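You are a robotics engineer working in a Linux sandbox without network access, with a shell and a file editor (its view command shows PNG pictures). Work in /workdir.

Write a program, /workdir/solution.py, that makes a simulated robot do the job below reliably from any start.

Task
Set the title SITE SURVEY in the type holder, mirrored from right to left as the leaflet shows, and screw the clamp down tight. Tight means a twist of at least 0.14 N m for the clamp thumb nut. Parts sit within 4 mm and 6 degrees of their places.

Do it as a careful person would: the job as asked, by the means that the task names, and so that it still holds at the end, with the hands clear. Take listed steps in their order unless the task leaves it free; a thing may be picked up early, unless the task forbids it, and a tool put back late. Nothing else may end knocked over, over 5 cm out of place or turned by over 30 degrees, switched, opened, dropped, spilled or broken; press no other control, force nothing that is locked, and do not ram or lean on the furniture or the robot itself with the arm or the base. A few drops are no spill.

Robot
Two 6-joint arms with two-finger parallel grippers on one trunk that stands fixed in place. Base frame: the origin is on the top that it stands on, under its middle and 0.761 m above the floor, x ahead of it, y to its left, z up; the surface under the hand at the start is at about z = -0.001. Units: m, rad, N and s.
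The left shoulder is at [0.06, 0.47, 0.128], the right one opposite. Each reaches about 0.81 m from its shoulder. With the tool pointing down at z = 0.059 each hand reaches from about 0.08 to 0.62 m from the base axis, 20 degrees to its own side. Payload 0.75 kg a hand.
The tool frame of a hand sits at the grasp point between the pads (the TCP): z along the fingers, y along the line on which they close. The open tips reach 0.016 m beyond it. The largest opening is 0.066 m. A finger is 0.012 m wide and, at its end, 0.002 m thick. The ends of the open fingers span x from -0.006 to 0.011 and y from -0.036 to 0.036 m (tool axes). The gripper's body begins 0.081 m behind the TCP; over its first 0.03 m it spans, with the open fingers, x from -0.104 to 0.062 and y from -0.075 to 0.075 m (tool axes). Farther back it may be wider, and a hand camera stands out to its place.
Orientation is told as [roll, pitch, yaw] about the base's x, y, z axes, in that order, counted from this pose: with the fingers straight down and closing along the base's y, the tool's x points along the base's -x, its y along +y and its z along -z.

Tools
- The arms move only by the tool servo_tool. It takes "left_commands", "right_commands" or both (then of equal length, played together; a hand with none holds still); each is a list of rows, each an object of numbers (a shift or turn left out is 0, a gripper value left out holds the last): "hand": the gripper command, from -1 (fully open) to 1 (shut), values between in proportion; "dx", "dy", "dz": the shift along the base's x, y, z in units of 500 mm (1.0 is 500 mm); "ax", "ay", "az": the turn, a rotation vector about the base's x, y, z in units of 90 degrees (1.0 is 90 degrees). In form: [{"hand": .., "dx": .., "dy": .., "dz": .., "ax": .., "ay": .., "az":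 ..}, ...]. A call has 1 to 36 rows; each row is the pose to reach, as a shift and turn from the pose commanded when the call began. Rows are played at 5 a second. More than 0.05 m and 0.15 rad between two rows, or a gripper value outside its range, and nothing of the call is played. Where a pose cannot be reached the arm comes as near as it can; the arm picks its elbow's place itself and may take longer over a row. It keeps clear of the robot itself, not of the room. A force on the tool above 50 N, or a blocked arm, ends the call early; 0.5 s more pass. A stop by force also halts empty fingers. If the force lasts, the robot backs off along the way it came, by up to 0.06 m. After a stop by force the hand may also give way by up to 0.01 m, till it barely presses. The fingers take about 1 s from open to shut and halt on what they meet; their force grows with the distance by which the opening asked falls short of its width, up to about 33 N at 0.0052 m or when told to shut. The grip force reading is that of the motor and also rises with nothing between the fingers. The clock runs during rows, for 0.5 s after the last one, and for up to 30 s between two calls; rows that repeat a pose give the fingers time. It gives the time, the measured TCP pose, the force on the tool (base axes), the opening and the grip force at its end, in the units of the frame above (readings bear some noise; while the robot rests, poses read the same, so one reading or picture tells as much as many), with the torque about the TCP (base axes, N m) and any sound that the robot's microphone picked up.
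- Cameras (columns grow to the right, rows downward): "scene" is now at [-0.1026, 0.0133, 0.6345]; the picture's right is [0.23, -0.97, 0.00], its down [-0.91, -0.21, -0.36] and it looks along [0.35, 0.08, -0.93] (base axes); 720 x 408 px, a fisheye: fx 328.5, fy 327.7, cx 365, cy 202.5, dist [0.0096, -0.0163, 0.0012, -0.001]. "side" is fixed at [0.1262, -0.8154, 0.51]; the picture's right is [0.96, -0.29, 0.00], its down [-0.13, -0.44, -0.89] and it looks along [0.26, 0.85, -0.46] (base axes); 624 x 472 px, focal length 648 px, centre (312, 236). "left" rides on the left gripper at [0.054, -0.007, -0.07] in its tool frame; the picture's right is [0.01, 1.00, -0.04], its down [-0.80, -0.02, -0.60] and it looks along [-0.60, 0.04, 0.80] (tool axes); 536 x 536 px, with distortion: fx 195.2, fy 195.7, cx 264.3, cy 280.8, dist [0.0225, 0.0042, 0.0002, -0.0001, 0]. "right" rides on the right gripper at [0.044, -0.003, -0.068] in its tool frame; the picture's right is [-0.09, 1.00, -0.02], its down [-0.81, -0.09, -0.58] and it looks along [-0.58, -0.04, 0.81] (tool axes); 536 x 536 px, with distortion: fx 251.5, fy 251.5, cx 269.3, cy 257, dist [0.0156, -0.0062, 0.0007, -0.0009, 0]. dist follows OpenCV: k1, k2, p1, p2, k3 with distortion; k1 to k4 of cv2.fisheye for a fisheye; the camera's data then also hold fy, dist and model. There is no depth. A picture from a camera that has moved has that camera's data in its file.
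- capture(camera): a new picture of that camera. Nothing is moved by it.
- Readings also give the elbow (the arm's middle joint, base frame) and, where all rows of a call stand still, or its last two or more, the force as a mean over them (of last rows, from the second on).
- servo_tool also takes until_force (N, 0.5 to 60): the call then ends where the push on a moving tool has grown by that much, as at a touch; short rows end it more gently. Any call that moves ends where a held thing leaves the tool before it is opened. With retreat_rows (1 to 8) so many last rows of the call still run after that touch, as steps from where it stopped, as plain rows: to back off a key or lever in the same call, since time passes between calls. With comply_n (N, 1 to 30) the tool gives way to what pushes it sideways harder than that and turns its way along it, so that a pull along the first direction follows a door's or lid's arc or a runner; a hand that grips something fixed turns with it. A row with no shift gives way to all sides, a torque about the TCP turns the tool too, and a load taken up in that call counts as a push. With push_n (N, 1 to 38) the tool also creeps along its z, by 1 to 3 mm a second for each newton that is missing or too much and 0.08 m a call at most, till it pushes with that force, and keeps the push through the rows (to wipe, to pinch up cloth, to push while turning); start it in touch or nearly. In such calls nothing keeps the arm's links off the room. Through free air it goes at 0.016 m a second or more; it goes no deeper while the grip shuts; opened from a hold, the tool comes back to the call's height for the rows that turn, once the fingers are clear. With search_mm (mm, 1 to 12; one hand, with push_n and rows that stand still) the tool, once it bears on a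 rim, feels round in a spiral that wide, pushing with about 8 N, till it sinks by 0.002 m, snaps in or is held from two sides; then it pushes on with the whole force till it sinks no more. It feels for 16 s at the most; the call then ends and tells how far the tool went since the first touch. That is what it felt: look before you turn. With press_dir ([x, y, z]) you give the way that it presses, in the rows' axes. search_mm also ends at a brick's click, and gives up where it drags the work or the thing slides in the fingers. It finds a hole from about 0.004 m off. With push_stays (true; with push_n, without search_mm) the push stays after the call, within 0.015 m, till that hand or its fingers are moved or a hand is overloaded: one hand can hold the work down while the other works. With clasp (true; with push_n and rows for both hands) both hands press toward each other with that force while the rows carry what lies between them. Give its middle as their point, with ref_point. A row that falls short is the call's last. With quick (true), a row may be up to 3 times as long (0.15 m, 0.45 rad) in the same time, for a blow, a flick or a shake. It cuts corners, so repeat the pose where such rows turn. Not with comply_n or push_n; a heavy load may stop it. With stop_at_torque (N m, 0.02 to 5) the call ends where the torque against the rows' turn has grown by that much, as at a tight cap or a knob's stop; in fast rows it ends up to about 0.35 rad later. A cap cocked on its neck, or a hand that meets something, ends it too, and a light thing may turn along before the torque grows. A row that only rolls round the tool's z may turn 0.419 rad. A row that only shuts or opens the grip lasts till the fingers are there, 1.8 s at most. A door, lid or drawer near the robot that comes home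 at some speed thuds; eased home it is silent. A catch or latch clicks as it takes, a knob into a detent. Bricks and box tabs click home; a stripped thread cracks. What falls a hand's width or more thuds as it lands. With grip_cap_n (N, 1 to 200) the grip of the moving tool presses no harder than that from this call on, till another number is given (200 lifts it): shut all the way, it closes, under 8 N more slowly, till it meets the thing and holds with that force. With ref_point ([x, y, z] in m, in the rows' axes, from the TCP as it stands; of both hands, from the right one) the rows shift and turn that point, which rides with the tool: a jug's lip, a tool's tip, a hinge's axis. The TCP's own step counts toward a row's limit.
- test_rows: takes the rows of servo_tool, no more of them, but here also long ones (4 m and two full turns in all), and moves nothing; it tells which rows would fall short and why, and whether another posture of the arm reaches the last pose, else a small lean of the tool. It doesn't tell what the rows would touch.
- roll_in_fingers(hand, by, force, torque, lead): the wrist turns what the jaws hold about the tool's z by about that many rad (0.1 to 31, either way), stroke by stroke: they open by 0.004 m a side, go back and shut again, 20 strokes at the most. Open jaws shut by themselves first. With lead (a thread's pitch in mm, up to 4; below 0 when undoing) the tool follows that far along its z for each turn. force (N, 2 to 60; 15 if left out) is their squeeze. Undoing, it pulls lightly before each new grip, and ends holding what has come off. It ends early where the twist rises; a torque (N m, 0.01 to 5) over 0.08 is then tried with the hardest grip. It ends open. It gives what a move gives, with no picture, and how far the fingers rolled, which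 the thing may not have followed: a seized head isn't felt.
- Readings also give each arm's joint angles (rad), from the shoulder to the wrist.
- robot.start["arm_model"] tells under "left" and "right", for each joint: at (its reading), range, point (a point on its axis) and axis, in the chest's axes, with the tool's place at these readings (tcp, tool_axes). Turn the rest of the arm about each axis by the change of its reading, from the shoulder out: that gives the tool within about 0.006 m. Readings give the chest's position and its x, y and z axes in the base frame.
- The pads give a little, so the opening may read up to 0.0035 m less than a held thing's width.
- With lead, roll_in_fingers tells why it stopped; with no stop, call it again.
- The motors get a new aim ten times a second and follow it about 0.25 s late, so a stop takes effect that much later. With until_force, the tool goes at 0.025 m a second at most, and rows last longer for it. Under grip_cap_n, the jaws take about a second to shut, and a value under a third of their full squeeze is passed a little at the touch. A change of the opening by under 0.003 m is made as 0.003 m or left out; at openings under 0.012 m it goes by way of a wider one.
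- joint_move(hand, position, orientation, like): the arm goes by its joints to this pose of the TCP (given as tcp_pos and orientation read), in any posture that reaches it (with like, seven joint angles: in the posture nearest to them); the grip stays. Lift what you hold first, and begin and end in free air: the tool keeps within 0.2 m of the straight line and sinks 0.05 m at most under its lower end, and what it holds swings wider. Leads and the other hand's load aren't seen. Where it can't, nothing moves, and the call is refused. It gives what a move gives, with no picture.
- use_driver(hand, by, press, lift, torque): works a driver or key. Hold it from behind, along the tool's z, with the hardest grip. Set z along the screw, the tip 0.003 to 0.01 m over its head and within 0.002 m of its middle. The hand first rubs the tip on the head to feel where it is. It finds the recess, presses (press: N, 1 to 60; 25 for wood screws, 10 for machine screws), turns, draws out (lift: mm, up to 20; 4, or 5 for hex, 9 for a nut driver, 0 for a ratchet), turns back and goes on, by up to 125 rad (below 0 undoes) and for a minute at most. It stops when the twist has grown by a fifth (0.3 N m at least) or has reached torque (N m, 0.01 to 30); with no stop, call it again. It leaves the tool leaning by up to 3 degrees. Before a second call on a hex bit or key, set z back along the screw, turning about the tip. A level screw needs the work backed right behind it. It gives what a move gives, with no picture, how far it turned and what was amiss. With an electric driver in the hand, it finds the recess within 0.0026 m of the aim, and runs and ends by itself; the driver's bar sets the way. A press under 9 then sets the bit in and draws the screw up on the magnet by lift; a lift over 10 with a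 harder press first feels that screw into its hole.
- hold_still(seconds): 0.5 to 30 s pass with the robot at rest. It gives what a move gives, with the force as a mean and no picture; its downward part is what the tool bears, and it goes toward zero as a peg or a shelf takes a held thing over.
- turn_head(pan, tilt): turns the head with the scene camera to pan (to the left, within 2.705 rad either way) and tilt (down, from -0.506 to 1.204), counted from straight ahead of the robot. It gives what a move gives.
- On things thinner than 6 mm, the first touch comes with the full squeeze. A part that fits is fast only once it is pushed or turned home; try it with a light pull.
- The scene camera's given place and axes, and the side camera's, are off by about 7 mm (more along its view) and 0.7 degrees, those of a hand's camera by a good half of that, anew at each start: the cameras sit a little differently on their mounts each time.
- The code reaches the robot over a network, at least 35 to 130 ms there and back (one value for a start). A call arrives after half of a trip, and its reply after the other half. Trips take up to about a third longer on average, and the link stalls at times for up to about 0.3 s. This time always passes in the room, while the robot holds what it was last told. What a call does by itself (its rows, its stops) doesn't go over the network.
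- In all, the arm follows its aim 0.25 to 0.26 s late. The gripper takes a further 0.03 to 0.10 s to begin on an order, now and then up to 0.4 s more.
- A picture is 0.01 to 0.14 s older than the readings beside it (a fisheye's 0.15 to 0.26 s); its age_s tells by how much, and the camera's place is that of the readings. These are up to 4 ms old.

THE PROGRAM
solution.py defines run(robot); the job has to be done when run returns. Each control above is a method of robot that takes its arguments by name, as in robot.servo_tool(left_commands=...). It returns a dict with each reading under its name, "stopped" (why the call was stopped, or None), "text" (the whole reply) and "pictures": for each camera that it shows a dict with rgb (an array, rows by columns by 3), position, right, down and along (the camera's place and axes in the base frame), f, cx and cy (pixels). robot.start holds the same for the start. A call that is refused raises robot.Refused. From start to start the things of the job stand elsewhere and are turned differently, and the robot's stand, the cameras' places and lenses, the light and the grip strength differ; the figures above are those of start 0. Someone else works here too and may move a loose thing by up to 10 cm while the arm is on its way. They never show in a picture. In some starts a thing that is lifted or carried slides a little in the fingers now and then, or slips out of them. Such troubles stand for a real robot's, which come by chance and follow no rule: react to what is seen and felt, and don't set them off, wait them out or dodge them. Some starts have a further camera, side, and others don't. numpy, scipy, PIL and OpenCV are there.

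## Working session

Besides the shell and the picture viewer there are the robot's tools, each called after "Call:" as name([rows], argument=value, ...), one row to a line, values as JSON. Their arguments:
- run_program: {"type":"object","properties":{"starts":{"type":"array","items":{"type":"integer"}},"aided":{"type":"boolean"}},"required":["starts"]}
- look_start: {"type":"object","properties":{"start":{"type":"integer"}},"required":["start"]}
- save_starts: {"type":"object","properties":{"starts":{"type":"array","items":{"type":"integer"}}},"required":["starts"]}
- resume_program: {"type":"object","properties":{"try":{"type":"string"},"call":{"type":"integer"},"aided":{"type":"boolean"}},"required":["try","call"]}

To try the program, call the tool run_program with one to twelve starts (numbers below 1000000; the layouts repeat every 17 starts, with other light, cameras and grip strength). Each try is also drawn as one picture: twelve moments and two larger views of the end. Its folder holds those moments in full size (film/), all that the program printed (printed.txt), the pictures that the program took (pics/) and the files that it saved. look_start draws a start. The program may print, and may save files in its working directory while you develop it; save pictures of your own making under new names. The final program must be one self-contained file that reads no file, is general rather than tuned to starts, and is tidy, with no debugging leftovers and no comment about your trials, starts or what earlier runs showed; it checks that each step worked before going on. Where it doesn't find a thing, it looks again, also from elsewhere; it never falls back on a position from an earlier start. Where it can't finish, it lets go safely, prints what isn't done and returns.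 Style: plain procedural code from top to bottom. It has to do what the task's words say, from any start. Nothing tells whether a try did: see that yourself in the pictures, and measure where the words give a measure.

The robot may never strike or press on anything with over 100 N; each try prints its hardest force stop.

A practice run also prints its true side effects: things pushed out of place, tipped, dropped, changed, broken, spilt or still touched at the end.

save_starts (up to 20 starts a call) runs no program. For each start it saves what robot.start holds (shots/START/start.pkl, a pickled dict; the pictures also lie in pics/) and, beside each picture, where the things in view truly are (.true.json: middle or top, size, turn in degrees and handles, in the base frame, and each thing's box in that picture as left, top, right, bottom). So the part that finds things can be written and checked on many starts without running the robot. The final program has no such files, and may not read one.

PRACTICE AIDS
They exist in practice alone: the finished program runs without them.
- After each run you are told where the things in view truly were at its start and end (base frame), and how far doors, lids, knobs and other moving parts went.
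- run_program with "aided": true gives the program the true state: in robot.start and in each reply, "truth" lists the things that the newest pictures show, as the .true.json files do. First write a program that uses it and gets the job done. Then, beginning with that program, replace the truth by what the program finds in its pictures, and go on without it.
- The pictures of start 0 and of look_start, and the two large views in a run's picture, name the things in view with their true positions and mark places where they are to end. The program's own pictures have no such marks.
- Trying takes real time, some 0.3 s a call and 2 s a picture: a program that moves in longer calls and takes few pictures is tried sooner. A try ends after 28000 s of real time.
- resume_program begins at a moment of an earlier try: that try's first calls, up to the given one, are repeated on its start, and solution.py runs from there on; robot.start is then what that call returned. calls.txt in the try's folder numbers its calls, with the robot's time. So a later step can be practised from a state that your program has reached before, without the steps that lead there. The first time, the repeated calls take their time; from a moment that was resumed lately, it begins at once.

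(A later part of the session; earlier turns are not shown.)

```bash
cd /workdir && cat src/e_find.py src/f_plan.py
```

```text
# ---------------------------------------------------------------- finding the parts

def ground_at(place):
    on_mat = MAT_X[0] < place[0] < MAT_X[1] and MAT_Y[0] < place[1] < MAT_Y[1]
    return 0.0 if on_mat else -MAT_THICKNESS


def standing(kind, place, yaw=0.0):
    """The frame of a part that stands upright at this place."""
    return pose([place[0], place[1], ground_at(place) + SIZES[kind][2] / 2], turn(yaw * EZ))


def sight_quality(view, points):
    """Best where the camera looks straight down, and nil where it doesn't see the point."""
    return sample(view['free'], project(view, points)) * np.maximum(unit(view['camera'][:3, 3] - points)[..., 2], 0) ** 6


def best_views(views, place, count):
    around = place + lattice([12, 12, 0], 12)
    qualities = [sight_quality(view, around).min() for view in views]
    return [views[i] for i in np.argsort(qualities)[::-1][:count] if qualities[i] > 0.05]


def spots(views):
    """Places where something small stands out from its surroundings."""
    points = np.stack(np.meshgrid(np.arange(-270, 200, 2), np.arange(-420, 420, 2), [12], indexing='ij'), -1)[:, :, 0]
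    total, weights = 0, 0.02
    for view in views:
        top = sample(blur(view['rgb'], 0.8), project(view, points))
        background = cv2.medianBlur(top.astype(np.uint8), 33)
        change = np.log(top + 30) - np.log(background + 30.0)
        contrast = np.hypot(1.6 * change.mean(2), 2 * (change[..., 2] - change[..., 0]))
        weight = cv2.erode(sight_quality(view, points), np.ones((5, 5)))
        total, weights = total + weight * np.clip((contrast - 0.15) / 0.35, 0, 1), weights + weight
    bumps = blur(total / weights, 2.5)
    peaks = (bumps == cv2.dilate(bumps, np.ones((11, 11)))) & (bumps > 0.25)
    return [np.r_[place[:2], ground_at(place) + 12] for place in points[peaks]]


FACE_HALF = 13


@functools.cache
def face_patterns():
    """The letters' faces at every turn and the nut's top, a pixel to the millimetre, with their masks."""
    x, y = np.mgrid[-FACE_HALF:FACE_HALF + 1, -FACE_HALF:FACE_HALF + 1].reshape(2, -1)
    labels, shades, masks = [(NUT, 0.0)], [np.tanh(np.hypot(x, y) - BORE)], [np.hypot(x, y) < SIZES[NUT][0] / 2 - 1.5]
    for kind in GLYPHS:
        for yaw in np.radians(np.arange(0, 360, 10)):
            up, left = x * np.cos(yaw) + y * np.sin(yaw), y * np.cos(yaw) - x * np.sin(yaw)
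            labels.append((kind, yaw))
            shades.append(-np.tanh(glyph_distance(kind, up, left)))
            masks.append((np.abs(up) < BODY / 2 - 1.2) & (np.abs(left) < WIDTHS[kind] / 2 - 0.9))
    masks = np.array(masks, np.float32)
    shades = masks * (shades - (shades * masks).sum(1, keepdims=True) / masks.sum(1, keepdims=True))
    return labels, unit(shades).astype(np.float32).T, masks.T


def read_face(view, place, reach=10):
    """Which letter or nut stands upright near this place: its kind, its frame, and the likeness."""
    labels, shades, masks = face_patterns()
    shifts = lattice([reach + FACE_HALF] * 2 + [0], 1).reshape(2 * (reach + FACE_HALF) + 1, -1, 3)
    middle = np.r_[place[:2], ground_at(place) + TYPE_HEIGHT]
    top = sample(view['rgb'][..., 0], project(view, middle + shifts))
    windows = np.lib.stride_tricks.sliding_window_view(top - top.mean(), (2 * FACE_HALF + 1,) * 2).reshape(-1, len(masks))
    areas = masks.sum(0)
    likeness = windows @ shades / np.sqrt(windows ** 2 @ masks - (windows @ masks) ** 2 / areas + 25 * areas)
    evidence = -np.sqrt(areas) * np.log(1 - np.maximum(likeness, 0) ** 2)
    where, which = np.unravel_index(evidence.argmax(), evidence.shape)
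    kind, yaw = labels[which]
    pixel = project(view, middle + lattice([reach, reach, 0], 1)[where])
    return kind, standing(kind, on_level(view, pixel, ground_at(place) + SIZES[kind][2])[0], yaw), likeness[where, which]


def upright_part(views, place):
    """The letter, nut or spacer that stands upright near this place, or None."""
    views = best_views(views, place, 3)
    if not views:
        return None
    kind, frame, likeness = max((read_face(view, place) for view in views[:2]), key=lambda found: found[2])
    frame, share = fit(views, edges_of(kind), frame)
    if likeness > 0.84 and share > (0.62 if kind in ORDER or likeness < 0.92 else 0.4):
        return {'kind': kind, 'frame': frame}
    frames = frames_around(standing(SPACER, place), lattice([7.5, 7.5, 0], 1.5), np.radians(np.arange(0, 180, 10)))
    frame, share = search(views, edges_of(SPACER), frames)
    top = sample(views[0]['rgb'], project(views[0], apply(frame, lattice([8, 3, 0], 1) + SIZES[SPACER] / 2 * EZ)))
    if share > 0.66 and top.std(0).max() < 15 and brassiness(top.mean(0)) < 0.3:
        return {'kind': SPACER, 'frame': frame}
    return None


def random_rests(size, place, floors, count=40000):
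    """Frames of a box that rests near this place on one of these floors, half of them flat on a face."""
    chance = np.random.default_rng(0)
    axes = Rotation.from_quat(chance.normal(size=(count, 4))).as_matrix()
    faces = np.array([np.roll(np.eye(3), k, 0) for k in range(3)])[chance.integers(3, size=count // 2)]
    axes[::2] = Rotation.from_rotvec(np.outer(chance.uniform(0, np.pi, count // 2), EZ)).as_matrix() @ faces
    frames = np.tile(np.eye(4), (count, 1, 1))
    frames[:, :3, :3] = axes
    frames[:, :2, 3] = place[:2] + chance.normal(0, 5, (count, 2))
    frames[:, 2, 3] = chance.choice(floors, count) + np.abs(axes[:, 2]) @ size / 2
    return frames


def glyph_likeness(views, kind, frame):
    """How well the view that faces a letter best shows its raised glyph; None if no view faces it."""
    face = lattice([BODY / 2 - 1.5, WIDTHS[kind] / 2 - 1, 0], 0.5) + (TYPE_HEIGHT / 2 - RELIEF) * EZ
    sights = [unit(apply(inverse(frame), view['camera'][:3, 3]) - face.mean(0)) for view in views]
    sight, view = max(zip(sights, views), key=lambda pair: pair[0][2])
    if sight[2] < 0.15:
        return None
    seen = sample(view['rgb'][..., 0], project(view, apply(frame, face + lattice([0, 0, 1], 0.5)[:, None])))
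    passing = np.linspace(face, face + RELIEF * sight / sight[2], 6)
    shade = -np.tanh(glyph_distance(kind, passing[..., 0], passing[..., 1]).min(0))
    return np.max(np.mean(seen * (shade - shade.mean()), 1) / (shade.std() * np.hypot(seen.std(1), 12)))


def tumbled_part(views, place, kind, floors):
    """The best fit of this letter or of the spacer in any attitude: its frame and a measure of trust."""
    relief = RELIEF * EZ * (kind != SPACER)
    size = SIZES[kind] - relief
    body, share = search(views, box_edges(-size / 2, size / 2), random_rests(size, place, floors), FREELY, 12)
    if kind == SPACER:
        colour = np.mean([sample(view['rgb'], project(view, body[None, :3, 3]))[0] for view in views], 0)
        return body, share * (brassiness(colour) < 0.3)
    frames = [body @ pose(axes=turn(quarters * np.pi / 2 * EY)) @ way @ pose(relief / 2)
              for quarters in range(4) for way in (np.eye(4), HALF_TURN)]
    likeness = [glyph_likeness(views, kind, frame) or 0.3 for frame in frames]
    DEBUG('tumbled', kind, share, np.round(likeness, 2))
    return frames[np.argmax(likeness)], share + 0.3 * (max(likeness) - 0.3)


def seek_holder(views, expected):
    frames = frames_around(expected, lattice([4, 4, 0], 1), np.radians(np.arange(-2, 2.1, 1)))
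    frame, share = search(best_views(views, expected[:3, 3], 4), edges_of(HOLDER), frames)
    DEBUG('holder', share, DEBUG_offset(np.eye(4), frame))
    if share < 0.45:
        raise Mishap('the type holder was not found')
    return frame


def sloping(bar):
    """The freedom of the bar, which may lie with one end higher but doesn't roll."""
    return np.vstack([FREELY[[0, 1, 2, 5]], np.r_[0, 0, 0, 0.1 * bar[:3, 0]]])


def seek_bar(views, holder):
    """The bar is the longest dark thing on the mat. Gives it in a list, which is empty if it is not found."""
    height = 14.0
    points = np.stack(np.meshgrid(np.arange(-230, 170, 2), np.arange(-300, 300, 2), [height], indexing='ij'), -1)[:, :, 0]
    total, weights = 0, 0.02
    for view in views:
        blue = blue_mask(view['rgb'])
        dark = ~blue & (view['rgb'][..., 2] < np.median(view['rgb'][..., 2][blue]))
        weight = sight_quality(view, points)
        total, weights = total + weight * sample(dark.astype(np.float32), project(view, points)), weights + weight
    beside_holder = distance_to(holder, (90, 220, 100), points) > 0
    around = np.dstack(np.mgrid[-90:91:2, -90:91:2])
    fits, yaws = [], np.radians(np.arange(-90, 90, 5))
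    for dark in (total / weights * beside_holder, total / weights):
        matches = []
        for yaw in yaws:
            beyond = np.max(np.abs(around @ turn(yaw * EZ)[:2, :2]) - SIZES[BAR][:2] / 2, 2)
            matches.append(cv2.filter2D(dark, -1, 1.5 * (beyond < 0) - 0.5 * (beyond < 10), borderType=cv2.BORDER_CONSTANT))
        which, row, column = np.unravel_index(np.argmax(matches), np.shape(matches))
        rough = pose(points[row, column] - SIZES[BAR][2] / 2 * EZ, turn(yaws[which] * EZ))
        frames = frames_around(rough, lattice([6, 6, 3], 1.5) * [1, 1, 2], np.radians(np.arange(-6, 6.1, 1.5)))
        near = best_views(views, rough[:3, 3], 5)
        fits += [search(near, edges_of(BAR), frames @ way, sloping(rough)) for way in (np.eye(4), HALF_TURN)]
    frame, share = max(fits, key=lambda found: found[1])
    DEBUG('bar', [round(float(f[1]), 2) for f in fits], DEBUG_offset(np.eye(4), frame), np.degrees(tilt_of(frame)))
    return [{'kind': BAR, 'frame': frame}] * int(share > 0.6)


def distance_to(frame, size, points):
    """How far points lie outside a box; negative inside it."""
    beyond = np.abs(apply(inverse(frame), points)) - np.asarray(size) / 2
    return np.linalg.norm(np.maximum(beyond, 0), axis=-1) + np.minimum(beyond.max(-1), 0)


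def brassiness(rgb):
    return np.log((rgb[..., :2].min(-1) + 10) / (rgb[..., 2] + 10))


def prominence(views, place):
    """How clearly a place differs from its surroundings on all sides."""
    angles = np.linspace(0, 2 * np.pi, 24, endpoint=False)
    middles = place + np.vstack([np.zeros(3), 26 * np.c_[np.cos(angles), np.sin(angles), 0 * angles]])
    scores = [0]
    for view in best_views(views, place, 3):
        tones = np.log(sample(view['rgb'], project(view, middles[:, None] + lattice([4, 4, 0], 2))).mean(1) + 30)
        scores.append(np.percentile(np.linalg.norm(tones[1:] - tones[0], axis=1), 15))
    return np.median(scores)


def take_stock(job, views):
    """Lists the loose parts that stand upright, and gives the spots where something else may lie."""
    job['holder'] = seek_holder(among(job, views), job['holder'])
    job['parts'] = seek_bar(views, job['holder']) if BAR in ORDER[len(job['mounted']):] else []
    places = [place for place in unexplained(job, spots(views)) if distance_to(pose(HANDLE[0]), HANDLE[1], place) > 4]
    for place in places:
        part = upright_part(views, place)
        if part and unexplained(job, [part['frame'][:3, 3]], 0) and not over_holder(job, part['frame'][:3, 3]):
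            job['parts'].append(part)
    strays = sorted(unexplained(job, places), key=lambda place: -prominence(views, place))
    DEBUG('stock', ' '.join('%s(%d,%d)' % (p['kind'], *p['frame'][:2, 3]) for p in job['parts']))
    DEBUG('strays', len(strays), ' '.join('%.2f(%d,%d)' % (prominence(views, s), *s[:2]) for s in strays[:8]), 'missing', missing(job))
    return strays


def over_holder(job, place):
    return distance_to(job['holder'], (np.ptp(PLATE_X) + 6, 2 * PLATE_END + 6, 200), place) < 0


def known_parts(job):
    """The loose parts and those that sit on the holder."""
    return job['parts'] + [{'kind': kind, 'frame': job['holder'] @ seat} for kind, seat in zip(ORDER, job['mounted'])]


def obstacles(job, part=None):
    """Boxes round all known things but this part."""
    boxes = SURROUNDINGS + [(job['holder'] @ pose(middle), size) for middle, size in HOLDER_BOXES]
    return boxes + [(other['frame'], SIZES[other['kind']]) for other in known_parts(job) if other is not part]


def among(job, views, part=None):
    """The views, told of all that may hide this part."""
    return [dict(view, boxes=obstacles(job, part)) for view in views]


def unexplained(job, places, margin=3):
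    """Those of the places that lie on none of the known parts, as seen from above."""
    return [place for place in places if all(
        distance_to(part['frame'], SIZES[part['kind']], np.r_[place[:2], part['frame'][2, 3]]) > margin
        for part in known_parts(job))]


def missing(job):
    """The kinds of which fewer parts are known than the job takes."""
    known = [part['kind'] for part in known_parts(job)]
    return [kind for kind in dict.fromkeys(ORDER) if known.count(kind) < ORDER.count(kind)]


# ---------------------------------------------------------------- choosing grips

TRAVEL_HEIGHT = 58.0
SLIGHT_LEANS = np.radians(np.arange(-16, 17, 4))


def hand_hull(gap):
    """Points on the outside of the fingers, their rail, the camera and the bracket opposite it."""
    points = [(x, gap / 2 + y, TIP_Z - back) for back in (0, 3, 6, 10, 15, 22, 30, 40, 50, 60)
              for x in np.linspace(TIP_X[0] - 0.36 * back, TIP_X[1] + 0.3 * back, 3 + back // 8)
              for y in (0.085 * back, 0.5 + 0.5 * back)]
    points += [(x, y, -73) for x in (-25, 22) for y in range(0, 76, 15)]
    points += [(x, y, z) for x, z in ((52, -71), (63, -84)) for y in (0, 12)]
    points += [(x, y, z) for x, z in ((-114, -125), (-104, -103), (-85, -110), (-65, -118)) for y in (0, 14, 28)]
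    return np.vstack([points, np.multiply(points, [1, -1, 1])])


def clearance(arm, tool, opening, boxes):
    hull = apply(tool, hand_hull(opening * arm['cal'][SCALE]) / arm['cal'][SCALE])
    return min(distance_to(frame, size, hull).min() for frame, size in boxes)


def raised(arm, tool, height=TRAVEL_HEIGHT):
    """The tool pose, lifted till the fingertips are at this height."""
    return shifted(tool, max(height - apply(tool, TIP_Z / arm['cal'][SCALE] * EZ)[2], 0) * EZ)


def lean_of(tool):
    return np.pi - tilt_of(tool)


def strain(arm, tool):
    """How awkward it is to work at this pose; infinite where the arm can't. A stretched arm is unsteady."""
    if lean_of(tool) > 0.88:
        return np.inf
    margin = min(joint_margin(arm, tool), joint_margin(arm, shifted(tool, 25 * EZ)))
    if margin < 0.03:
        return np.inf
    stretch = 0.12 / np.sin((joints_for(arm, tool)[2] - CRANK) / 2)
    return lean_of(tool) * (0.3 + lean_of(tool)) + stretch + 0.6 * max(0.25 - margin, 0)


def grip_on(arm, closing, approach, point, across=np.mean(TIP_X)):
    """The tool's pose in a part's frame when the fingertips meet at this point of the part."""
    axes = np.array([np.cross(closing, approach), closing, approach]).T
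    return pose(point, axes) @ pose(np.array([-across, 0, -TIP_Z]) / arm['cal'][SCALE])


def best_move(job, part, options, frame=None):
    """The easiest of the options (arm, grip, goal, extra cost) for which the hand has room; or None.
    With a frame, the part is thought to lie there."""
    frame = part['frame'] if frame is None else frame
    boxes, ranked = obstacles(job, part), []
    for arm, grip, goal, extra in options:
        cost = extra + strain(arm, frame @ grip)
        if cost < np.inf:
            ranked.append((cost + strain(arm, goal @ grip), arm, grip, goal))
    for cost, arm, grip, goal in sorted(ranked, key=lambda option: option[0]):
        width = SIZES[part['kind']] @ grip[:3, 1] ** 2
        if cost < np.inf and clearance(arm, goal @ grip, width + 7, boxes) > 1.5:
            for opening in width + np.array([16, 11, 7]):
                if clearance(arm, frame @ grip, opening, boxes) > 1.5:
                    return {'part': part, 'arm': arm, 'grip': grip, 'goal': goal, 'width': width,
                            'opening': opening, 'cost': cost}
    return None


def setting_options(job, kind, slot):
    """Grips across a piece's body that clear the holder's wall and the piece set before it."""
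    _, width, height = SIZES[kind]
    options = []
    for goal in [slot, slot @ HALF_TURN] if kind in 'SI ' else [slot]:
        aside = max(6.8 - width / 2, 0) * goal[1, :3]
        for arm, closing, lean in itertools.product(job['arms'], (EX, -EX), SLIGHT_LEANS):
            point = aside + (WALL_TOP - FLOOR + 3 - height / 2 + 5 * abs(lean)) * EZ
            grip = grip_on(arm, closing, turn(lean * EX) @ -EZ, point)
            options.append((arm, grip, goal, 0.1 * (goal @ grip)[1, 0]))
    return options


def bar_options(job, goal):
    return [(arm, grip_on(arm, closing, turn(lean * EX) @ -EZ, 0.5 * EZ), goal, 0)
            for arm, closing, lean in itertools.product(job['arms'], (EX, -EX), SLIGHT_LEANS)]


def nut_options(job, goal):
    """Grips from any side that end with the camera in front of the holder."""
    options = []
    for arm, yaw, lean in itertools.product(job['arms'], np.radians(np.arange(0, 360, 30)), SLIGHT_LEANS):
        about = pose(axes=turn(yaw * EZ))
        options.append((arm, about @ grip_on(arm, EY, turn(lean * EY) @ -EZ, 3 * EZ), goal @ inverse(about), 0))
    return options


def shifting_options(job, kind, frame, goals):
    """Any grips that bring a part from this frame to one of the goals."""
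    closings = [turn(yaw * EZ) @ EX for yaw in np.radians(np.arange(0, 360, 30 if kind == NUT else 90))]
    options = []
    for closing, lean in itertools.product(closings, np.radians(np.arange(-180, 180, 5))):
        approach = turn(lean * closing) @ -EZ
        if abs(frame[2, :3] @ closing) < 0.5 and frame[2, :3] @ approach < -0.64 and SIZES[kind] @ closing ** 2 < 40:
            for arm, goal in itertools.product(job['arms'], goals):
                slants = np.arccos(np.clip([-frame[2, :3] @ approach, -goal[2, :3] @ approach], -1, 1))
                if slants.max() < 0.88 and slants.sum() < np.arccos(min(goal[2, :3] @ frame[2, :3], 1)) + 0.7:
                    point = 2.3 * slants[0] * frame[2, :3]
                    options.append((arm, grip_on(arm, closing, approach, point), goal, slants @ slants))
    return options


def free_spots(job, part, room):
    """Places on the mat with room around them, those that both arms reach most easily first."""
    boxes = obstacles(job, part)[2:]
    places = lattice([140, 300, 0], 10)
    space = np.min([distance_to(frame, size, places + 10 * EZ) for frame, size in boxes], 0)
    shoulders = [base_to_mat(pose(shoulder_of(arm)), arm['cal'])[:2, 3] for arm in job['arms']]
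    farther = np.max([np.linalg.norm(places[:, :2] - shoulder, axis=1) for shoulder in shoulders], 0)
    cost = np.maximum(farther * job['arms'][0]['cal'][SCALE], 540) - 2 * np.minimum(space, room + 15)
    chosen = []
    for index in np.argsort(cost):
        if space[index] > room and all(np.linalg.norm(places[index] - other) > 45 for other in chosen):
            chosen.append(places[index])
    return chosen


def resting_frames(kind, place, ups):
    """Frames of a part that rests at this place with one of these of its axes pointing up."""
    frames = []
    for up, yaw in itertools.product(ups, np.radians(np.arange(0, 360, 45))):
        aside = np.roll(up, 1)
        axes = turn(yaw * EZ) @ [aside, np.cross(up, aside), up]
        frames.append(pose([place[0], place[1], SIZES[kind] @ np.abs(up) / 2], axes))
    return frames


def upper_side(frame):
    """That axis of a part which points most nearly up."""
    return max((EX, EY, EZ, -EX, -EY, -EZ), key=lambda axis: frame[2, :3] @ axis)


def staging_move(job, part, options):
    """A move to a free spot that brings a part nearer to being taken by one of the options: it is
    turned face up by a quarter turn, or else laid where that can be done."""
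    kind, up = part['kind'], upper_side(part['frame'])
    for place in free_spots(job, part, 30)[:5]:
        if up[2] < 0:
            better = resting_frames(kind, place, (EX, EY, -EX, -EY))
        else:
            better = [goal for goal in resting_frames(kind, place, [EZ]) if best_move(job, part, options, goal)]
        move = best_move(job, part, shifting_options(job, kind, part['frame'], better))
        if not move:
            handier = [goal for goal in resting_frames(kind, place, [up])
                       if best_move(job, part, shifting_options(job, kind, goal, better), goal)]
            move = best_move(job, part, shifting_options(job, kind, part['frame'], handier))
        if move:
            return move
    raise Mishap('no grip was found for the part %r' % kind)
```

```bash
cd /workdir && cat src/g_handle.py
```

```text
# ---------------------------------------------------------------- looking around

def travel(arm, tool, gap=None, height=TRAVEL_HEIGHT):
    """Lifts the hand and brings it over a pose, once the other arm is out of the way."""
    park(arm['other'])
    arm['busy'] = True
    now = tool_pose(arm)
    way = [raised(arm, now, height)] * int(raised(arm, now, height)[2, 3] > now[2, 3] + 5)
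    go(arm, *way, raised(arm, tool, height), gap=gap)


def park(arm):
    if arm['busy']:
        go(arm, raised(arm, tool_pose(arm), 90), tool_pose(arm, arm['parked']), speed=45)
        arm['busy'] = False


def survey(arm, shift):
    """Pictures of this arm's half of the mat; they also calibrate the arm."""
    views = []
    for x, y in ((-15, 300), (105, 320), (120, 200), (95, 70), (0, 190), (-15, 70), (-130, 90), (-130, 270)):
        travel(arm, pose(np.array([x, y * arm['side'], 150]) + shift, TOOL_DOWN), FULL_GAP)
        views.append(look(arm))
    anchor_grid(arm, views)
    if not sum(find_fingertips(arm, view, 12) for view in views[:4]):
        raise Mishap('the %s camera does not show its fingertips' % arm['name'])
    for view in views:
        prepare(view, view['camera'] @ inverse(mount_of(arm, arm['cal'])))
        DEBUG_view(arm, dict(view, survey=True))
    DEBUG('cal', arm['cal'][:5], np.degrees(arm['cal'][5:14]), arm['cal'][14:17])
    return views


def look_from(arm, place, yaw):
    """A close, slanting view of a place; at no yaw the camera is on the robot's side of it."""
    axes = turn(yaw * EZ) @ TOOL_DOWN
    travel(arm, pose(place + 25 * axes[:, 0], axes), FULL_GAP, max(place[2] + 30, 45))
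    return look(arm)


def nearest_arm(job, place):
    return max(job['arms'], key=lambda arm: joints_for(arm, pose(place, TOOL_DOWN))[2])


def inspect(job, place):
    """Looks at a place from all sides, and lists a missing part that lies there."""
    arm = nearest_arm(job, place)
    straight = joints_for(arm, pose(place, TOOL_DOWN))[5]
    views = among(job, [look_from(arm, place, arm['side'] * (roll - straight)) for roll in (2.4, 1.2, 0, -1.2, -2.4)])
    floors = (0, FLOOR, FLOOR, LIP_TOP, WALL_TOP, FLOOR + TYPE_HEIGHT) if over_holder(job, place) else (0, -MAT_THICKNESS)
    part, trust = upright_part(views, place), 0.0
    if part is None or over_holder(job, place):
        fits = [(*tumbled_part(views, place, kind, floors), kind) for kind in missing(job) if kind in TITLE]
        frame, trust, kind = max(fits, key=lambda found: found[1], default=(None, 0.0, None))
        part = {'kind': kind, 'frame': frame} if trust > 0.6 else None
    DEBUG('inspect', place, trust, part and (part['kind'], DEBUG_offset(np.eye(4), part['frame']), DEBUG_truth(arm, part['frame'])))
    if part and min(distance_to(*box, part['frame'][:3, 3]) for box in obstacles(job)) > 2:
        job['parts'].append(part)
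    else:
        job['clutter'].append(place)


def look_around(job):
    """Finds the holder and the upright parts anew, each time from somewhat other places. Gives the
    places where others may lie: first where they were seen last, and those searched before at the end."""
    shift = min(job['surveys'], 1) * turn(2.4 * job['surveys'] * EZ) @ [15, 0, -15]
    job['surveys'] += 1
    views, earlier = [], job['parts']
    for arm in sorted(job['arms'], key=lambda arm: not arm['busy']):
        views += survey(arm, shift)
    job['parts'] = []
    strays = [place for place in take_stock(job, views)
              if joints_for(nearest_arm(job, place), pose(place, TOOL_DOWN))[2] < JOINT_HIGH[2] - 0.05]
    strays.sort(key=lambda place: any(np.linalg.norm(place - other) < 12 for other in job['clutter']))
    lost = [part['frame'][:3, 3] for part in earlier if part['kind'] in missing(job)]
    return [np.r_[place[:2], FLOOR + 10] for place in lost if over_holder(job, place)] + strays


def refit_holder(job, views):
    """The holder has a little play between its stops."""
    frame, share = fit(among(job, views), edges_of(HOLDER), job['holder'], LEVEL / [5, 5, 1, 1, 1, 30], (2, 1, 0.6))
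    DEBUG('refit', share, DEBUG_offset(np.eye(4), frame))
    if share > 0.4:
        job['holder'] = frame


# ---------------------------------------------------------------- handling

GRIP_FORCE, FULL_FORCE = 20, 200


def relocate(job, arm, part, reach):
    """Looks at a part from close by and corrects its frame."""
    views = among(job, [look(arm)], part)
    frames = frames_around(part['frame'], lattice([reach, reach, 0], 1), [0, -0.08, 0.08])
    frame, share = search(views, edges_of(part['kind']), frames, LEVEL, 2)
    DEBUG('relocate', repr(part['kind']), share, DEBUG_offset(part['frame'], frame))
    if share < (0.3 if over_holder(job, frame[:3, 3]) else 0.5):
        raise Mishap('the part %r is no longer where it was' % part['kind'])
    if share > 0.5:
        part['frame'] = frame


def in_fingers(tool, shift, pitch):
    """How a held part may move: it slides between the pads and pivots about the line they close on."""
    axes = tool[:3, :3].T
    return np.block([[axes * [[shift / 2], [0.3], [shift]], 0 * axes], [0 * axes, axes * [[0.01], [pitch], [0.01]]]])


def pick_up(job, move):
    """Grips a part, anew if the hand sinks or rises while the fingers close, and notes how it sits in them."""
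    arm, part, scale = move['arm'], move['part'], move['arm']['cal'][SCALE]
    force, tolerance = (FULL_FORCE, 1.0) if part['kind'] == BAR else (GRIP_FORCE, 1.7)
    DEBUG('MOVE', repr(part['kind']), arm['name'], 'cost', move['cost'], 'lean', np.degrees([lean_of(part['frame'] @ move['grip']), lean_of(move['goal'] @ move['grip'])]), 'j3', np.array([joints_for(arm, f @ move['grip'])[2] for f in (part['frame'], move['goal'])]), 'opening', move['opening'], part['frame'][:3, 3], 'to', move['goal'][:3, 3])
    travel(arm, part['frame'] @ move['grip'], move['opening'] * scale)
    relocate(job, arm, part, 4)
    go(arm, shifted(part['frame'] @ move['grip'], 1.5 * EZ), speed=20)
    for attempt in range(5):
        if attempt:
            relax(arm, move['opening'] * scale)
        relocate(job, arm, part, 2)
        settle(arm, part['frame'] @ move['grip'], (0.9, 0.9, 0.6 * tolerance))
        relax(arm, 0, grip_cap_n=force)
        DEBUG('gripped', arm['gap'] / scale, move['width'], arm['reply'][arm['name'] + '_grasp_force'], DEBUG_offset(part['frame'] @ move['grip'], tool_pose(arm)))
        if abs(offset(tool_pose(arm), part['frame'] @ move['grip'])[2]) < tolerance + 0.1 * attempt:
            break
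    if not -4.5 < arm['gap'] / scale - move['width'] < 1.5:
        raise Mishap('the fingers did not close on the part %r' % part['kind'])
    view = look(arm)
    frames = frames_around(part['frame'], lattice([2, 2, 0], 1))
    frame, share = search(among(job, [view], part), edges_of(part['kind']), frames, FREELY * [0.3, 0.3, 0.03, 0.03, 0.03, 0.1], 2)
    DEBUG('seat', share, DEBUG_offset(inverse(move['grip']), inverse(view['tool']) @ frame), 'moved', DEBUG_offset(part['frame'], frame))
    if share < 0.3:
        raise Mishap('the part %r is not seen between the fingers' % part['kind'])
    arm['held'] = {'part': part, 'seat': inverse(view['tool']) @ frame, 'gap': arm['gap'], 'share': share, 'origin': frame}


def check_hold(arm):
    """Looks how the part sits in the fingers now. Gives the view."""
    held, view = arm['held'], look(arm)
    part, tool = held['part'], view['tool']
    part['frame'] = tool @ held['seat']
    if arm['gap'] < held['gap'] - 5:
        raise Mishap('the part %r slipped out of the fingers' % part['kind'])
    frame, share = fit([view], edges_of(part['kind']), part['frame'], in_fingers(tool, 0.5, 0.015), (1.5, 1, 0.6))
    if share < 0.8 * held['share']:
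        frames = np.array([tool @ pose(shift + TIP_Z * EZ, turn(pitch * EY)) @ pose(-TIP_Z * EZ) @ held['seat']
                           for shift in lattice([8, 0, 8], 1) for pitch in np.radians(np.arange(-24, 25, 4))])
        slid = search([view], edges_of(part['kind']), frames, in_fingers(tool, 3, 0.1), 5)
        DEBUG('slid?', share, slid[1], DEBUG_offset(held['seat'], inverse(tool) @ slid[0]))
        if slid[1] > max(share + 0.12, 0.55):
            frame, share = slid
    DEBUG('hold', share, DEBUG_offset(held['seat'], inverse(view['tool']) @ frame), 'at', DEBUG_offset(np.eye(4), frame), 'gap', arm['gap'], DEBUG_truth(arm, frame))
    if share < 0.3:
        raise Mishap('the part %r has shifted in the fingers' % part['kind'])
    part['frame'], held['seat'] = frame, inverse(tool) @ frame
    return view


def carrying(arm, frame):
    """The tool pose that brings the held part to this frame."""
    return frame @ inverse(arm['held']['seat'])


def held_frame(arm):
    return tool_pose(arm) @ arm['held']['seat']


def let_go(arm, wider):
    play(arm, [arm['aim']], gap=arm['gap'] + wider)
    arm['held'] = None
    go(arm, raised(arm, tool_pose(arm)), speed=15)


def put_down(job, arm, goal):
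    part = arm['held']['part']
    travel(arm, carrying(arm, goal))
    check_hold(arm)
    go(arm, carrying(arm, shifted(goal, 8 * EZ)), speed=20)
    check_hold(arm)
    go(arm, carrying(arm, shifted(goal, -1 * EZ)), speed=4, free=False)
    for _ in range(3):
        DEBUG('down', DEBUG_offset(goal, held_frame(arm)))
        if held_frame(arm)[2, 3] > goal[2, 3] + 0.6:
            nudge(arm, carrying(arm, shifted(goal, -1 * EZ)), free=False)
    part['frame'] = pose(np.r_[held_frame(arm)[:2, 3], goal[2, 3]], goal[:3, :3])
    let_go(arm, 10)
    relocate(job, arm, part, 4)


def fetch(job, options):
    """Picks up the next part by one of these options, after standing it up or bringing it into reach."""
    kind = ORDER[len(job['mounted'])]
    parts = [part for part in job['parts'] if part['kind'] == kind]
    parts = [part for part in parts if over_holder(job, part['frame'][:3, 3])] or parts
    if not parts:
        raise Mishap('the part %r was not found' % kind)
    for _ in range(6):
        moves = [move for move in (best_move(job, part, options) for part in parts) if move]
        if moves:
            move = min(moves, key=lambda move: move['cost'])
            pick_up(job, move)
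            return move['arm'], move['goal']
        move = staging_move(job, min(parts, key=lambda part: tilt_of(part['frame'])), options)
        pick_up(job, move)
        put_down(job, move['arm'], move['goal'])
    raise Mishap('the part %r could not be brought into reach' % kind)
```

```bash
cd /workdir && cat src/h_clamp.py src/i_main.py src/debug.py src/x_main.py mk.sh mkres.sh lg
```

```text
# ---------------------------------------------------------------- the title

def seat_of(index):
    """Where a part belongs in the holder's frame. The title runs from right to left."""
    size = SIZES[ORDER[index]]
    if ORDER[index] == NUT:
        return pose([STUD_X, (-1) ** index * STUD_Y, FLOOR + SIZES[BAR][2] + size[2] / 2])
    if ORDER[index] == BAR:
        return pose([STUD_X - BORE_X, 0, FLOOR + size[2] / 2])
    edge = sum(SIZES[kind][1] for kind in TITLE[:index]) - CHANNEL_END
    return pose([WALL_X, edge, FLOOR] + size * [-0.5, 0.5, 0.5])


def is_seated(job, arm, part=None):
    """Looks from two sides whether the next part sits in its place, and if so counts it as mounted."""
    kind, seat = ORDER[len(job['mounted'])], seat_of(len(job['mounted']))
    way, most = {BAR: (EZ, 1.5), NUT: (EZ, 9)}.get(kind, (EY, 5))
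    place = apply(job['holder'], seat[:3, 3])
    yaws = {BAR: (-1.5, 1.5), NUT: (-0.8, 0), SPACER: (-2, -0.6)}.get(kind, (-1.5, -0.6))
    views = [look_from(arm, place, yaw) for yaw in yaws]
    refit_holder(job, views)
    home = job['holder'] @ seat
    frames = frames_around(home, np.outer(np.arange(-2, most + 6, 0.5), way))
    frame, share = search(among(job, views, part), edges_of(kind), frames, np.diag(np.r_[0.2 + 5 * way, [0.005] * 3]), 2)
    slack = offset(home, frame)[:3] @ way
    DEBUG('SET', repr(kind), share, DEBUG_offset(home, frame), kind in GLYPHS and glyph_likeness(views, kind, frame), DEBUG_truth(None, frame))
    if share < 0.45 or not -2.5 < slack < most or kind in GLYPHS and glyph_likeness(views, kind, frame) < 0.7:
        return False
    job['parts'] = [other for other in job['parts'] if other is not part]
    job['mounted'].append(shifted(seat, slack * way))
    return True


def set_piece(job):
    """Lowers the next piece into the channel and pushes it against the wall and the row. The last
    one first packs the row to make room for itself."""
    count = len(job['mounted'])
    slack = max(job['mounted'][-1][1, 3] - seat_of(count - 1)[1, 3], 0) if count else 0
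    arm, slot = fetch(job, setting_options(job, TITLE[count], job['holder'] @ seat_of(count)))
    part, seat, side = arm['held']['part'], inverse(job['holder']) @ slot, slack + 5

    def beside(x, y, z):
        return carrying(arm, job['holder'] @ shifted(seat, [x, y, z]))

    def height():
        DEBUG('step', DEBUG_offset(job['holder'] @ seat, held_frame(arm)), arm['reply'][arm['name'] + '_contact_force'])
        return held_frame(arm)[2, 3] - slot[2, 3]

    travel(arm, beside(-2.5, side, 30))
    check_hold(arm)
    settle(arm, beside(-2.5, side, 30), (1.5, 1.5, 4))
    for _ in range(4):
        go(arm, beside(-2.5, side, 14), speed=10)
        refit_holder(job, [check_hold(arm)])
        if count == len(TITLE) - 1:
            go(arm, beside(-2.5, -2, 14), speed=3, free=False)
            side = 1
            DEBUG('packed', slack, height())
        settle(arm, beside(-2.5, side, 14), (1, max(side / 3, 0.7), 3))
        go(arm, beside(-2.5, side, 4), beside(2, side, 2.5), speed=3, free=False)
        if height() < 7.5:
            go(arm, beside(2, side, -2), speed=3, free=False)
        if height() < 1.5:
            break
    else:
        raise Mishap('the piece %r did not go into the channel' % part['kind'])
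    go(arm, beside(1, -2.5, -1), speed=3, free=False)
    DEBUG('pushed', height())
    part['frame'] = slot
    let_go(arm, 7.5)
    if not is_seated(job, arm, part):
        raise Mishap('the piece %r does not stand in its place' % part['kind'])


# ---------------------------------------------------------------- the clamp

STROKE_END = 2.6
TIGHT_TWIST = 0.24


def over_stud(job, kind, seat):
    """The frame in which a part that belongs at this seat just touches the studs' tips."""
    return job['holder'] @ pose([seat[0, 3], seat[1, 3], STUD_TOP + SIZES[kind][2] / 2], seat[:3, :3])


def lower_onto_stud(job, arm, seat, depth):
    """Lines the held part up with the studs and lowers it till they reach this far into it."""
    for _ in range(4):
        kind = arm['held']['part']['kind']
        go(arm, carrying(arm, shifted(over_stud(job, kind, seat), 6 * EZ)), speed=10)
        refit_holder(job, [check_hold(arm)])
        entry = over_stud(job, kind, seat)
        settle(arm, carrying(arm, shifted(entry, 3 * EZ)), (0.5, 0.5, 1.5))
        for push in (1, 2, 3, 4, 4, 4):
            sunk = entry[2, 3] - held_frame(arm)[2, 3]
            nudge(arm, carrying(arm, shifted(entry, -(push + np.clip(sunk, 0, depth - 2)) * EZ)), free=False)
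            DEBUG('lower', DEBUG_offset(entry, held_frame(arm)), arm['reply'][arm['name'] + '_contact_force'])
            if held_frame(arm)[2, 3] < entry[2, 3] - depth:
                break
        check_hold(arm)
        if held_frame(arm)[2, 3] < entry[2, 3] - depth + 0.7 and tilt_of(held_frame(arm)) * SIZES[kind][1] < 3:
            return
    raise Mishap('the part %r did not go onto the stud' % kind)


def lay_bar(job):
    """Lays the bar over both studs, with its nose toward the type."""
    seat = seat_of(len(job['mounted']))
    arm, goal = fetch(job, bar_options(job, shifted(over_stud(job, BAR, seat), 4 * EZ)))
    part = arm['held']['part']
    travel(arm, carrying(arm, goal), height=52)
    check_hold(arm)
    lower_onto_stud(job, arm, seat, 2)
    part['frame'] = job['holder'] @ seat
    let_go(arm, 4.5)
    if not is_seated(job, arm, part):
        raise Mishap('the bar does not lie flat on the holder')


def start_nut(job):
    """Puts a nut on its stud and starts it on the thread."""
    seat = seat_of(len(job['mounted']))
    arm, goal = fetch(job, nut_options(job, over_stud(job, NUT, seat)))
    part = arm['held']['part']
    travel(arm, carrying(arm, goal))
    check_hold(arm)
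    lower_onto_stud(job, arm, inverse(job['holder']) @ goal, 4)
    pressed = pose(over_stud(job, NUT, seat)[:3, 3] - 7.5 * EZ, goal[:3, :3])
    go(arm, *[carrying(arm, pressed @ pose(axes=turn(-0.125 * step * EZ))) for step in range(12)], free=False)
    DEBUG('started', DEBUG_offset(goal, held_frame(arm)), arm['reply'][arm['name'] + '_contact_force'])
    relax(arm)
    let_go(arm, 9)
    if not is_seated(job, arm, part):
        raise Mishap('the nut does not sit on its stud')


def around_nut(arm, nut, roll):
    """The tool pose that has the nut in the middle of the pads and the wrist over the stud. The roll
    of the last joint counts clockwise."""
    grip = grip_on(arm, EY, unit(np.array([np.mean(TIP_X), 0, -HAND - TIP_Z])), 4 * EZ)
    return nut @ pose(axes=turn(-(roll + arm['side'] * joints_for(arm, nut @ grip)[5]) * EZ)) @ grip


def roll_to(arm, nut, roll):
    """Rolls the hand round the nut. Gives the twist that it reads then, the joint's friction included."""
    now = -arm['side'] * arm['q'][5]
    rolls = np.linspace(now, roll, int(abs(roll - now) / 0.4) + 2)[1:]
    play(arm, [aim_for(arm, joints_for(arm, around_nut(arm, nut, each)), np.zeros(6)) for each in rolls], quick=True)
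    return arm['reply'][arm['name'] + '_torque'][2]


def nut_on_stud(job, arm):
    """The frame of the nut that was put on last, from a new picture."""
    view = look(arm)
    refit_holder(job, [view])
    frames = frames_around(job['holder'] @ shifted(job['mounted'][-1], 5 * EZ), lattice([0, 0, 7], 1))
    nut, share = search([view], edges_of(NUT), frames, FREELY[2:3], 1)
    DEBUG('nut', nut[2, 3], share, DEBUG_truth(arm, nut))
    if share < 0.45:
        job['mounted'].pop()
        raise Mishap('the nut is not seen on its stud')
    return nut


def tighten_nut(job):
    """Runs the nut down stroke by stroke, near the bar in short steps, till it takes the full twist."""
    seated = job['holder'] @ job['mounted'][-1]
    arm = nearest_arm(job, seated[:3, 3])
    opening = (SIZES[NUT][0] + 9) * arm['cal'][SCALE]
    travel(arm, around_nut(arm, seated, 0), opening)
    above = shifted(seated, tool_pose(arm)[:3, 3] - around_nut(arm, seated, 0)[:3, 3])
    friction = np.median([roll_to(arm, above, roll) for roll in np.arange(1, 6) * 0.3])
    roll_to(arm, above, -STROKE_END)
    go(arm, shifted(around_nut(arm, nut_on_stud(job, arm), -STROKE_END), 2 * EZ), speed=10)
    for _ in range(16):
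        nut = nut_on_stud(job, arm)
        height = nut[2, 3] - seated[2, 3]
        settle(arm, around_nut(arm, nut, -STROKE_END), (1.2, 1.2, 1.2))
        relax(arm, 0, grip_cap_n=GRIP_FORCE if height > 1.9 else FULL_FORCE)
        DEBUG(' grip', apply(inverse(tool_pose(arm)), nut[:3, 3]).round(1), arm['gap'], friction)
        if arm['gap'] < SIZES[NUT][0] * arm['cal'][SCALE] - 4.5:
            raise Mishap('the fingers did not close on the nut')
        roll, twist, resisted = -STROKE_END, 0, 0
        if height > 1.9:
            DEBUG(' stroke', roll_to(arm, shifted(nut, -(2.5 if height > 6 else 1) * EZ), STROKE_END))
        while height <= 1.9 and roll < STROKE_END - 0.2 and twist < TIGHT_TWIST and resisted < 6:
            roll += 0.1 if twist > 0.08 else 0.3
            twist = roll_to(arm, nut, roll) - friction
            resisted += twist > 0.08
            DEBUG(' twist', roll, twist, arm['gap'])
        relax(arm, opening)
        if twist >= TIGHT_TWIST:
            go(arm, raised(arm, tool_pose(arm)), speed=15)
            if nut_on_stud(job, arm)[2, 3] > seated[2, 3] + 2:
                raise Mishap('the nut binds before it reaches the bar')
            job['tight'] += 1
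            return
        roll_to(arm, nut, -STROKE_END)
    raise Mishap('the nut did not come tight')


# ---------------------------------------------------------------- the job

def start_job(robot, job):
    """Parks both arms and finds the mat roughly."""
    arms = [new_arm(robot, name) for name in ('left', 'right')]
    for arm, other in zip(arms, arms[::-1]):
        joint_move(arm, arm['parked'])
        arm.update(other=other, busy=False, held=None)
    origin, yaw, scale = find_mat(robot)
    for arm in arms:
        arm['cal'][ORIGIN], arm['cal'][YAW], arm['cal'][SCALE] = origin, yaw, scale
    job['arms'] = arms


def next_step(job):
    count = len(job['mounted'])
    if count < len(TITLE):
        set_piece(job)
    elif count == len(TITLE):
        lay_bar(job)
    elif ORDER[:count].count(NUT) == job['tight']:
        start_nut(job)
    else:
        tighten_nut(job)


def set_aside(job, arm):
    """Puts the held part down on the nearest free spot, the way up that it is."""
    part, frame = arm['held']['part'], held_frame(arm)
    level = turn(np.cross(frame[:3, :3] @ upper_side(frame), EZ)) @ frame[:3, :3]
    height = SIZES[part['kind']] @ np.abs(upper_side(frame)) / 2
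    goals = [pose(place + height * EZ, level) for place in free_spots(job, part, 30)]
    if part['kind'] == BAR or not goals:
        goals = [part['frame']]
    put_down(job, arm, min(goals, key=lambda goal: strain(arm, carrying(arm, goal)) + np.linalg.norm(goal - frame) / 500))


def free_hands(job):
    """Lets go safely of what a hand holds and lifts it clear."""
    for arm in job['arms']:
        if arm['busy']:
            note(arm, arm['robot'].hold_still(seconds=0.5))
            if arm['held'] and arm['gap'] > arm['held']['gap'] - 3:
                try:
                    set_aside(job, arm)
                except Mishap as mishap:
                    print('While putting a part aside:', mishap)
            let_go(arm, 8)
            joint_move(arm, aim_for(arm, joints_for(arm, within_reach(arm, raised(arm, tool_pose(arm), 100))), np.zeros(6)))


def take_bearings(job):
    """Finds all parts. One that is missing may have come to rest in its place, or have tumbled."""
    places = look_around(job)
    count = len(job['mounted'])
    if count < len(ORDER) and ORDER[count] in missing(job):
        is_seated(job, nearest_arm(job, seat_of(count)[:3, 3]))
    for place in places[:5]:
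        if set(missing(job)) - {BAR} and unexplained(job, [place], -3):
            inspect(job, place)


def work(robot, job):
    """Does step after step. After a mishap it frees the hands and looks at everything anew."""
    for _ in range(6):
        try:
            free_hands(job)
            take_bearings(job)
            while job['tight'] < ORDER.count(NUT):
                DEBUG_checkpoint(job)
                next_step(job)
            return
        except (Mishap, robot.Refused) as mishap:
            print('Trying again:', mishap)
            DEBUG('MISHAP', mishap)
            DEBUG_checkpoint(job)
    raise Failure('too many steps went wrong')


import pickle, time
np.set_printoptions(precision=2, suppress=True, linewidth=200)
DBG = {'n': 0, 'log': [], 't': 0}
DBG_FILE = open('log.txt', 'w')
def DEBUG(*a):
    print('[%d %.0f]' % (DBG['n'], DBG['t']), *[round(float(x), 3) if isinstance(x, (float, np.floating)) else x for x in a], file=DBG_FILE, flush=True)
def DEBUG_note(arm, reply):
    DBG['t'] = reply['time']
    DBG['log'].append(dict(name=arm['name'], aim=arm.get('aim'), q=arm['q'], gap=arm['gap'], t=reply['time'], f=reply[arm['name'] + '_contact_force'], tq=reply[arm['name'] + '_torque'], gf=reply[arm['name'] + '_grasp_force'], ja=np.delete(reply[arm['name'] + '_joint angles'], 2), el=reply[arm['name'] + '_elbow'], p=reply[arm['name'] + '_tcp_pos'], o=reply[arm['name'] + '_orientation'], ch=reply['chest position']))
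    extra = [l for l in reply['text'].split('\n') if not l.startswith(('time', 'left_', 'right_', 'chest', 'head')) and 'joints allow' not in l]
    if reply['stopped'] or extra: DEBUG('REPLY', reply['stopped'], extra)
def DEBUG_picture(arm, picture, view):
    DBG['n'] += 1
    view['n'] = DBG['n']; view['stated'] = stated_camera(picture)
def DEBUG_view(arm, view):
    v = {k: x for k, x in view.items() if not (isinstance(x, np.ndarray) and x.size > 10000)}
    v['jpg'] = cv2.imencode('.png', view['rgb'].astype(np.uint8))[1].tobytes() if 0 else None
    v['sum'] = int(view['rgb'].astype(np.uint8).sum())
    v['arm'] = {k: x for k, x in arm.items() if k not in ('robot', 'reply', 'other') and not (isinstance(x, np.ndarray) and x.size > 10000)}
    DBG.setdefault('views', []).append(pickle.loads(pickle.dumps(v)))
def DEBUG_end():
    pickle.dump(DBG, open('dbg.pkl', 'wb'))
def DEBUG_settle(k, error):
    DBG.setdefault('settle', []).append((k, error))
def DEBUG_offset(a, b):
    o = offset(a, b)
    return np.r_[o[:3], np.degrees(o[3:])].round(1)
class DEBUG_Spy:
    def __init__(self, robot): self.robot = robot; DBG.setdefault('calls', 0)
    def __getattr__(self, k):
        f = getattr(self.robot, k)
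        if k in ('start', 'Refused'): return f
        def g(**kw):
            DBG['calls'] += 1
            r = f(**kw)
            if k == 'capture':
                DBG['truth'] = r.get('truth', []); DBG.setdefault('truths', {})[DBG['n'] + 1] = DBG['truth']
            return r
        return g
def DEBUG_checkpoint(job):
    robots = [arm.pop('robot') for arm in job['arms']]
    DBG.setdefault('checkpoints', {})[DBG['calls']] = pickle.dumps(job)
    for arm, robot in zip(job['arms'], robots): arm['robot'] = robot
    DEBUG('checkpoint', DBG['calls'])
def DEBUG_resume(robot):
    import base64
    job = pickle.loads(base64.b64decode(DEBUG_STATE))
    for arm in job['arms']: arm['robot'] = robot
    return job
def DEBUG_truth(arm, frame):
    arm = arm or DBG['views'][-1]['arm']
    ts = [t for t in DBG.get('truth', []) if 'centre' in t and 'yaw' in t and t['name'] not in ('type holder', 'type job board')]
    if not ts: return ''
    cal = arm['cal'].copy()
    for t in DBG['truth']:
        if t['name'] == 'type job board': DBG['board'] = t['centre']
    if 'board' in DBG: cal[ORIGIN] = 1000 * np.array(DBG['board'])
    ps = [base_to_mat(pose(1000 * np.array(t['centre'])), cal)[:3, 3] - frame[:3, 3] for t in ts]
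    i = int(np.argmin(np.linalg.norm(ps, axis=1)))
    return 'TRUE %s %s yaw %d tilt %s' % (ts[i]['name'].replace('brass ', '').replace(' letter', ''), ps[i].round(1), ts[i]['yaw'] + 90 - np.degrees(cal[YAW]), ts[i].get('tilt'))
def run(robot):
    robot = DEBUG_Spy(robot)
    job = {'arms': [], 'holder': np.eye(4), 'parts': [], 'clutter': [], 'mounted': [], 'tight': 0, 'surveys': 0}
    try:
        start_job(robot, job)
        work(robot, job)
        print('done')
    except Failure as failure:
        print('Not done:', failure, len(job['mounted']), job['tight'])
        free_hands(job)
    finally:
        DEBUG_end()
    for arm in job['arms']:
        park(arm)
#!/bin/bash
# usage: mk.sh main.py  -> builds a debug solution.py
cd /workdir/src; cat [a-m]_*.py debug.py $@ > ../solution.py; python3 -m py_compile ../solution.py
#!/bin/bash
# mkres.sh MAIN RUN START CALL
cd /workdir; ./mk.sh $1
python3 - $2 $3 $4 <<'P'
import sys,pickle,base64
D=pickle.load(open('/workdir/runs/%03d_start%s/dbg.pkl'%(int(sys.argv[1]),sys.argv[2]),'rb'))
c=int(sys.argv[3])
open('/workdir/solution.py','a').write('\nDEBUG_STATE=%r\nDBG["calls"]=%d\n'%(base64.b64encode(D['checkpoints'][c]).decode(),c))
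P
#!/bin/bash
# lg RUN START [grep pattern]
grep -v '\] grid\|\] anchor\|\] tips\|\] cal\|\] mat' /workdir/runs/$(printf %03d $1)_start$2/log.txt | sed 's/  */ /g; s/\[ /[/g; s/ \]/]/g; s/-0\. /0 /g; s/\. / /g' | grep -a "${3:-.}" | cut -c1-${W:-220}
```

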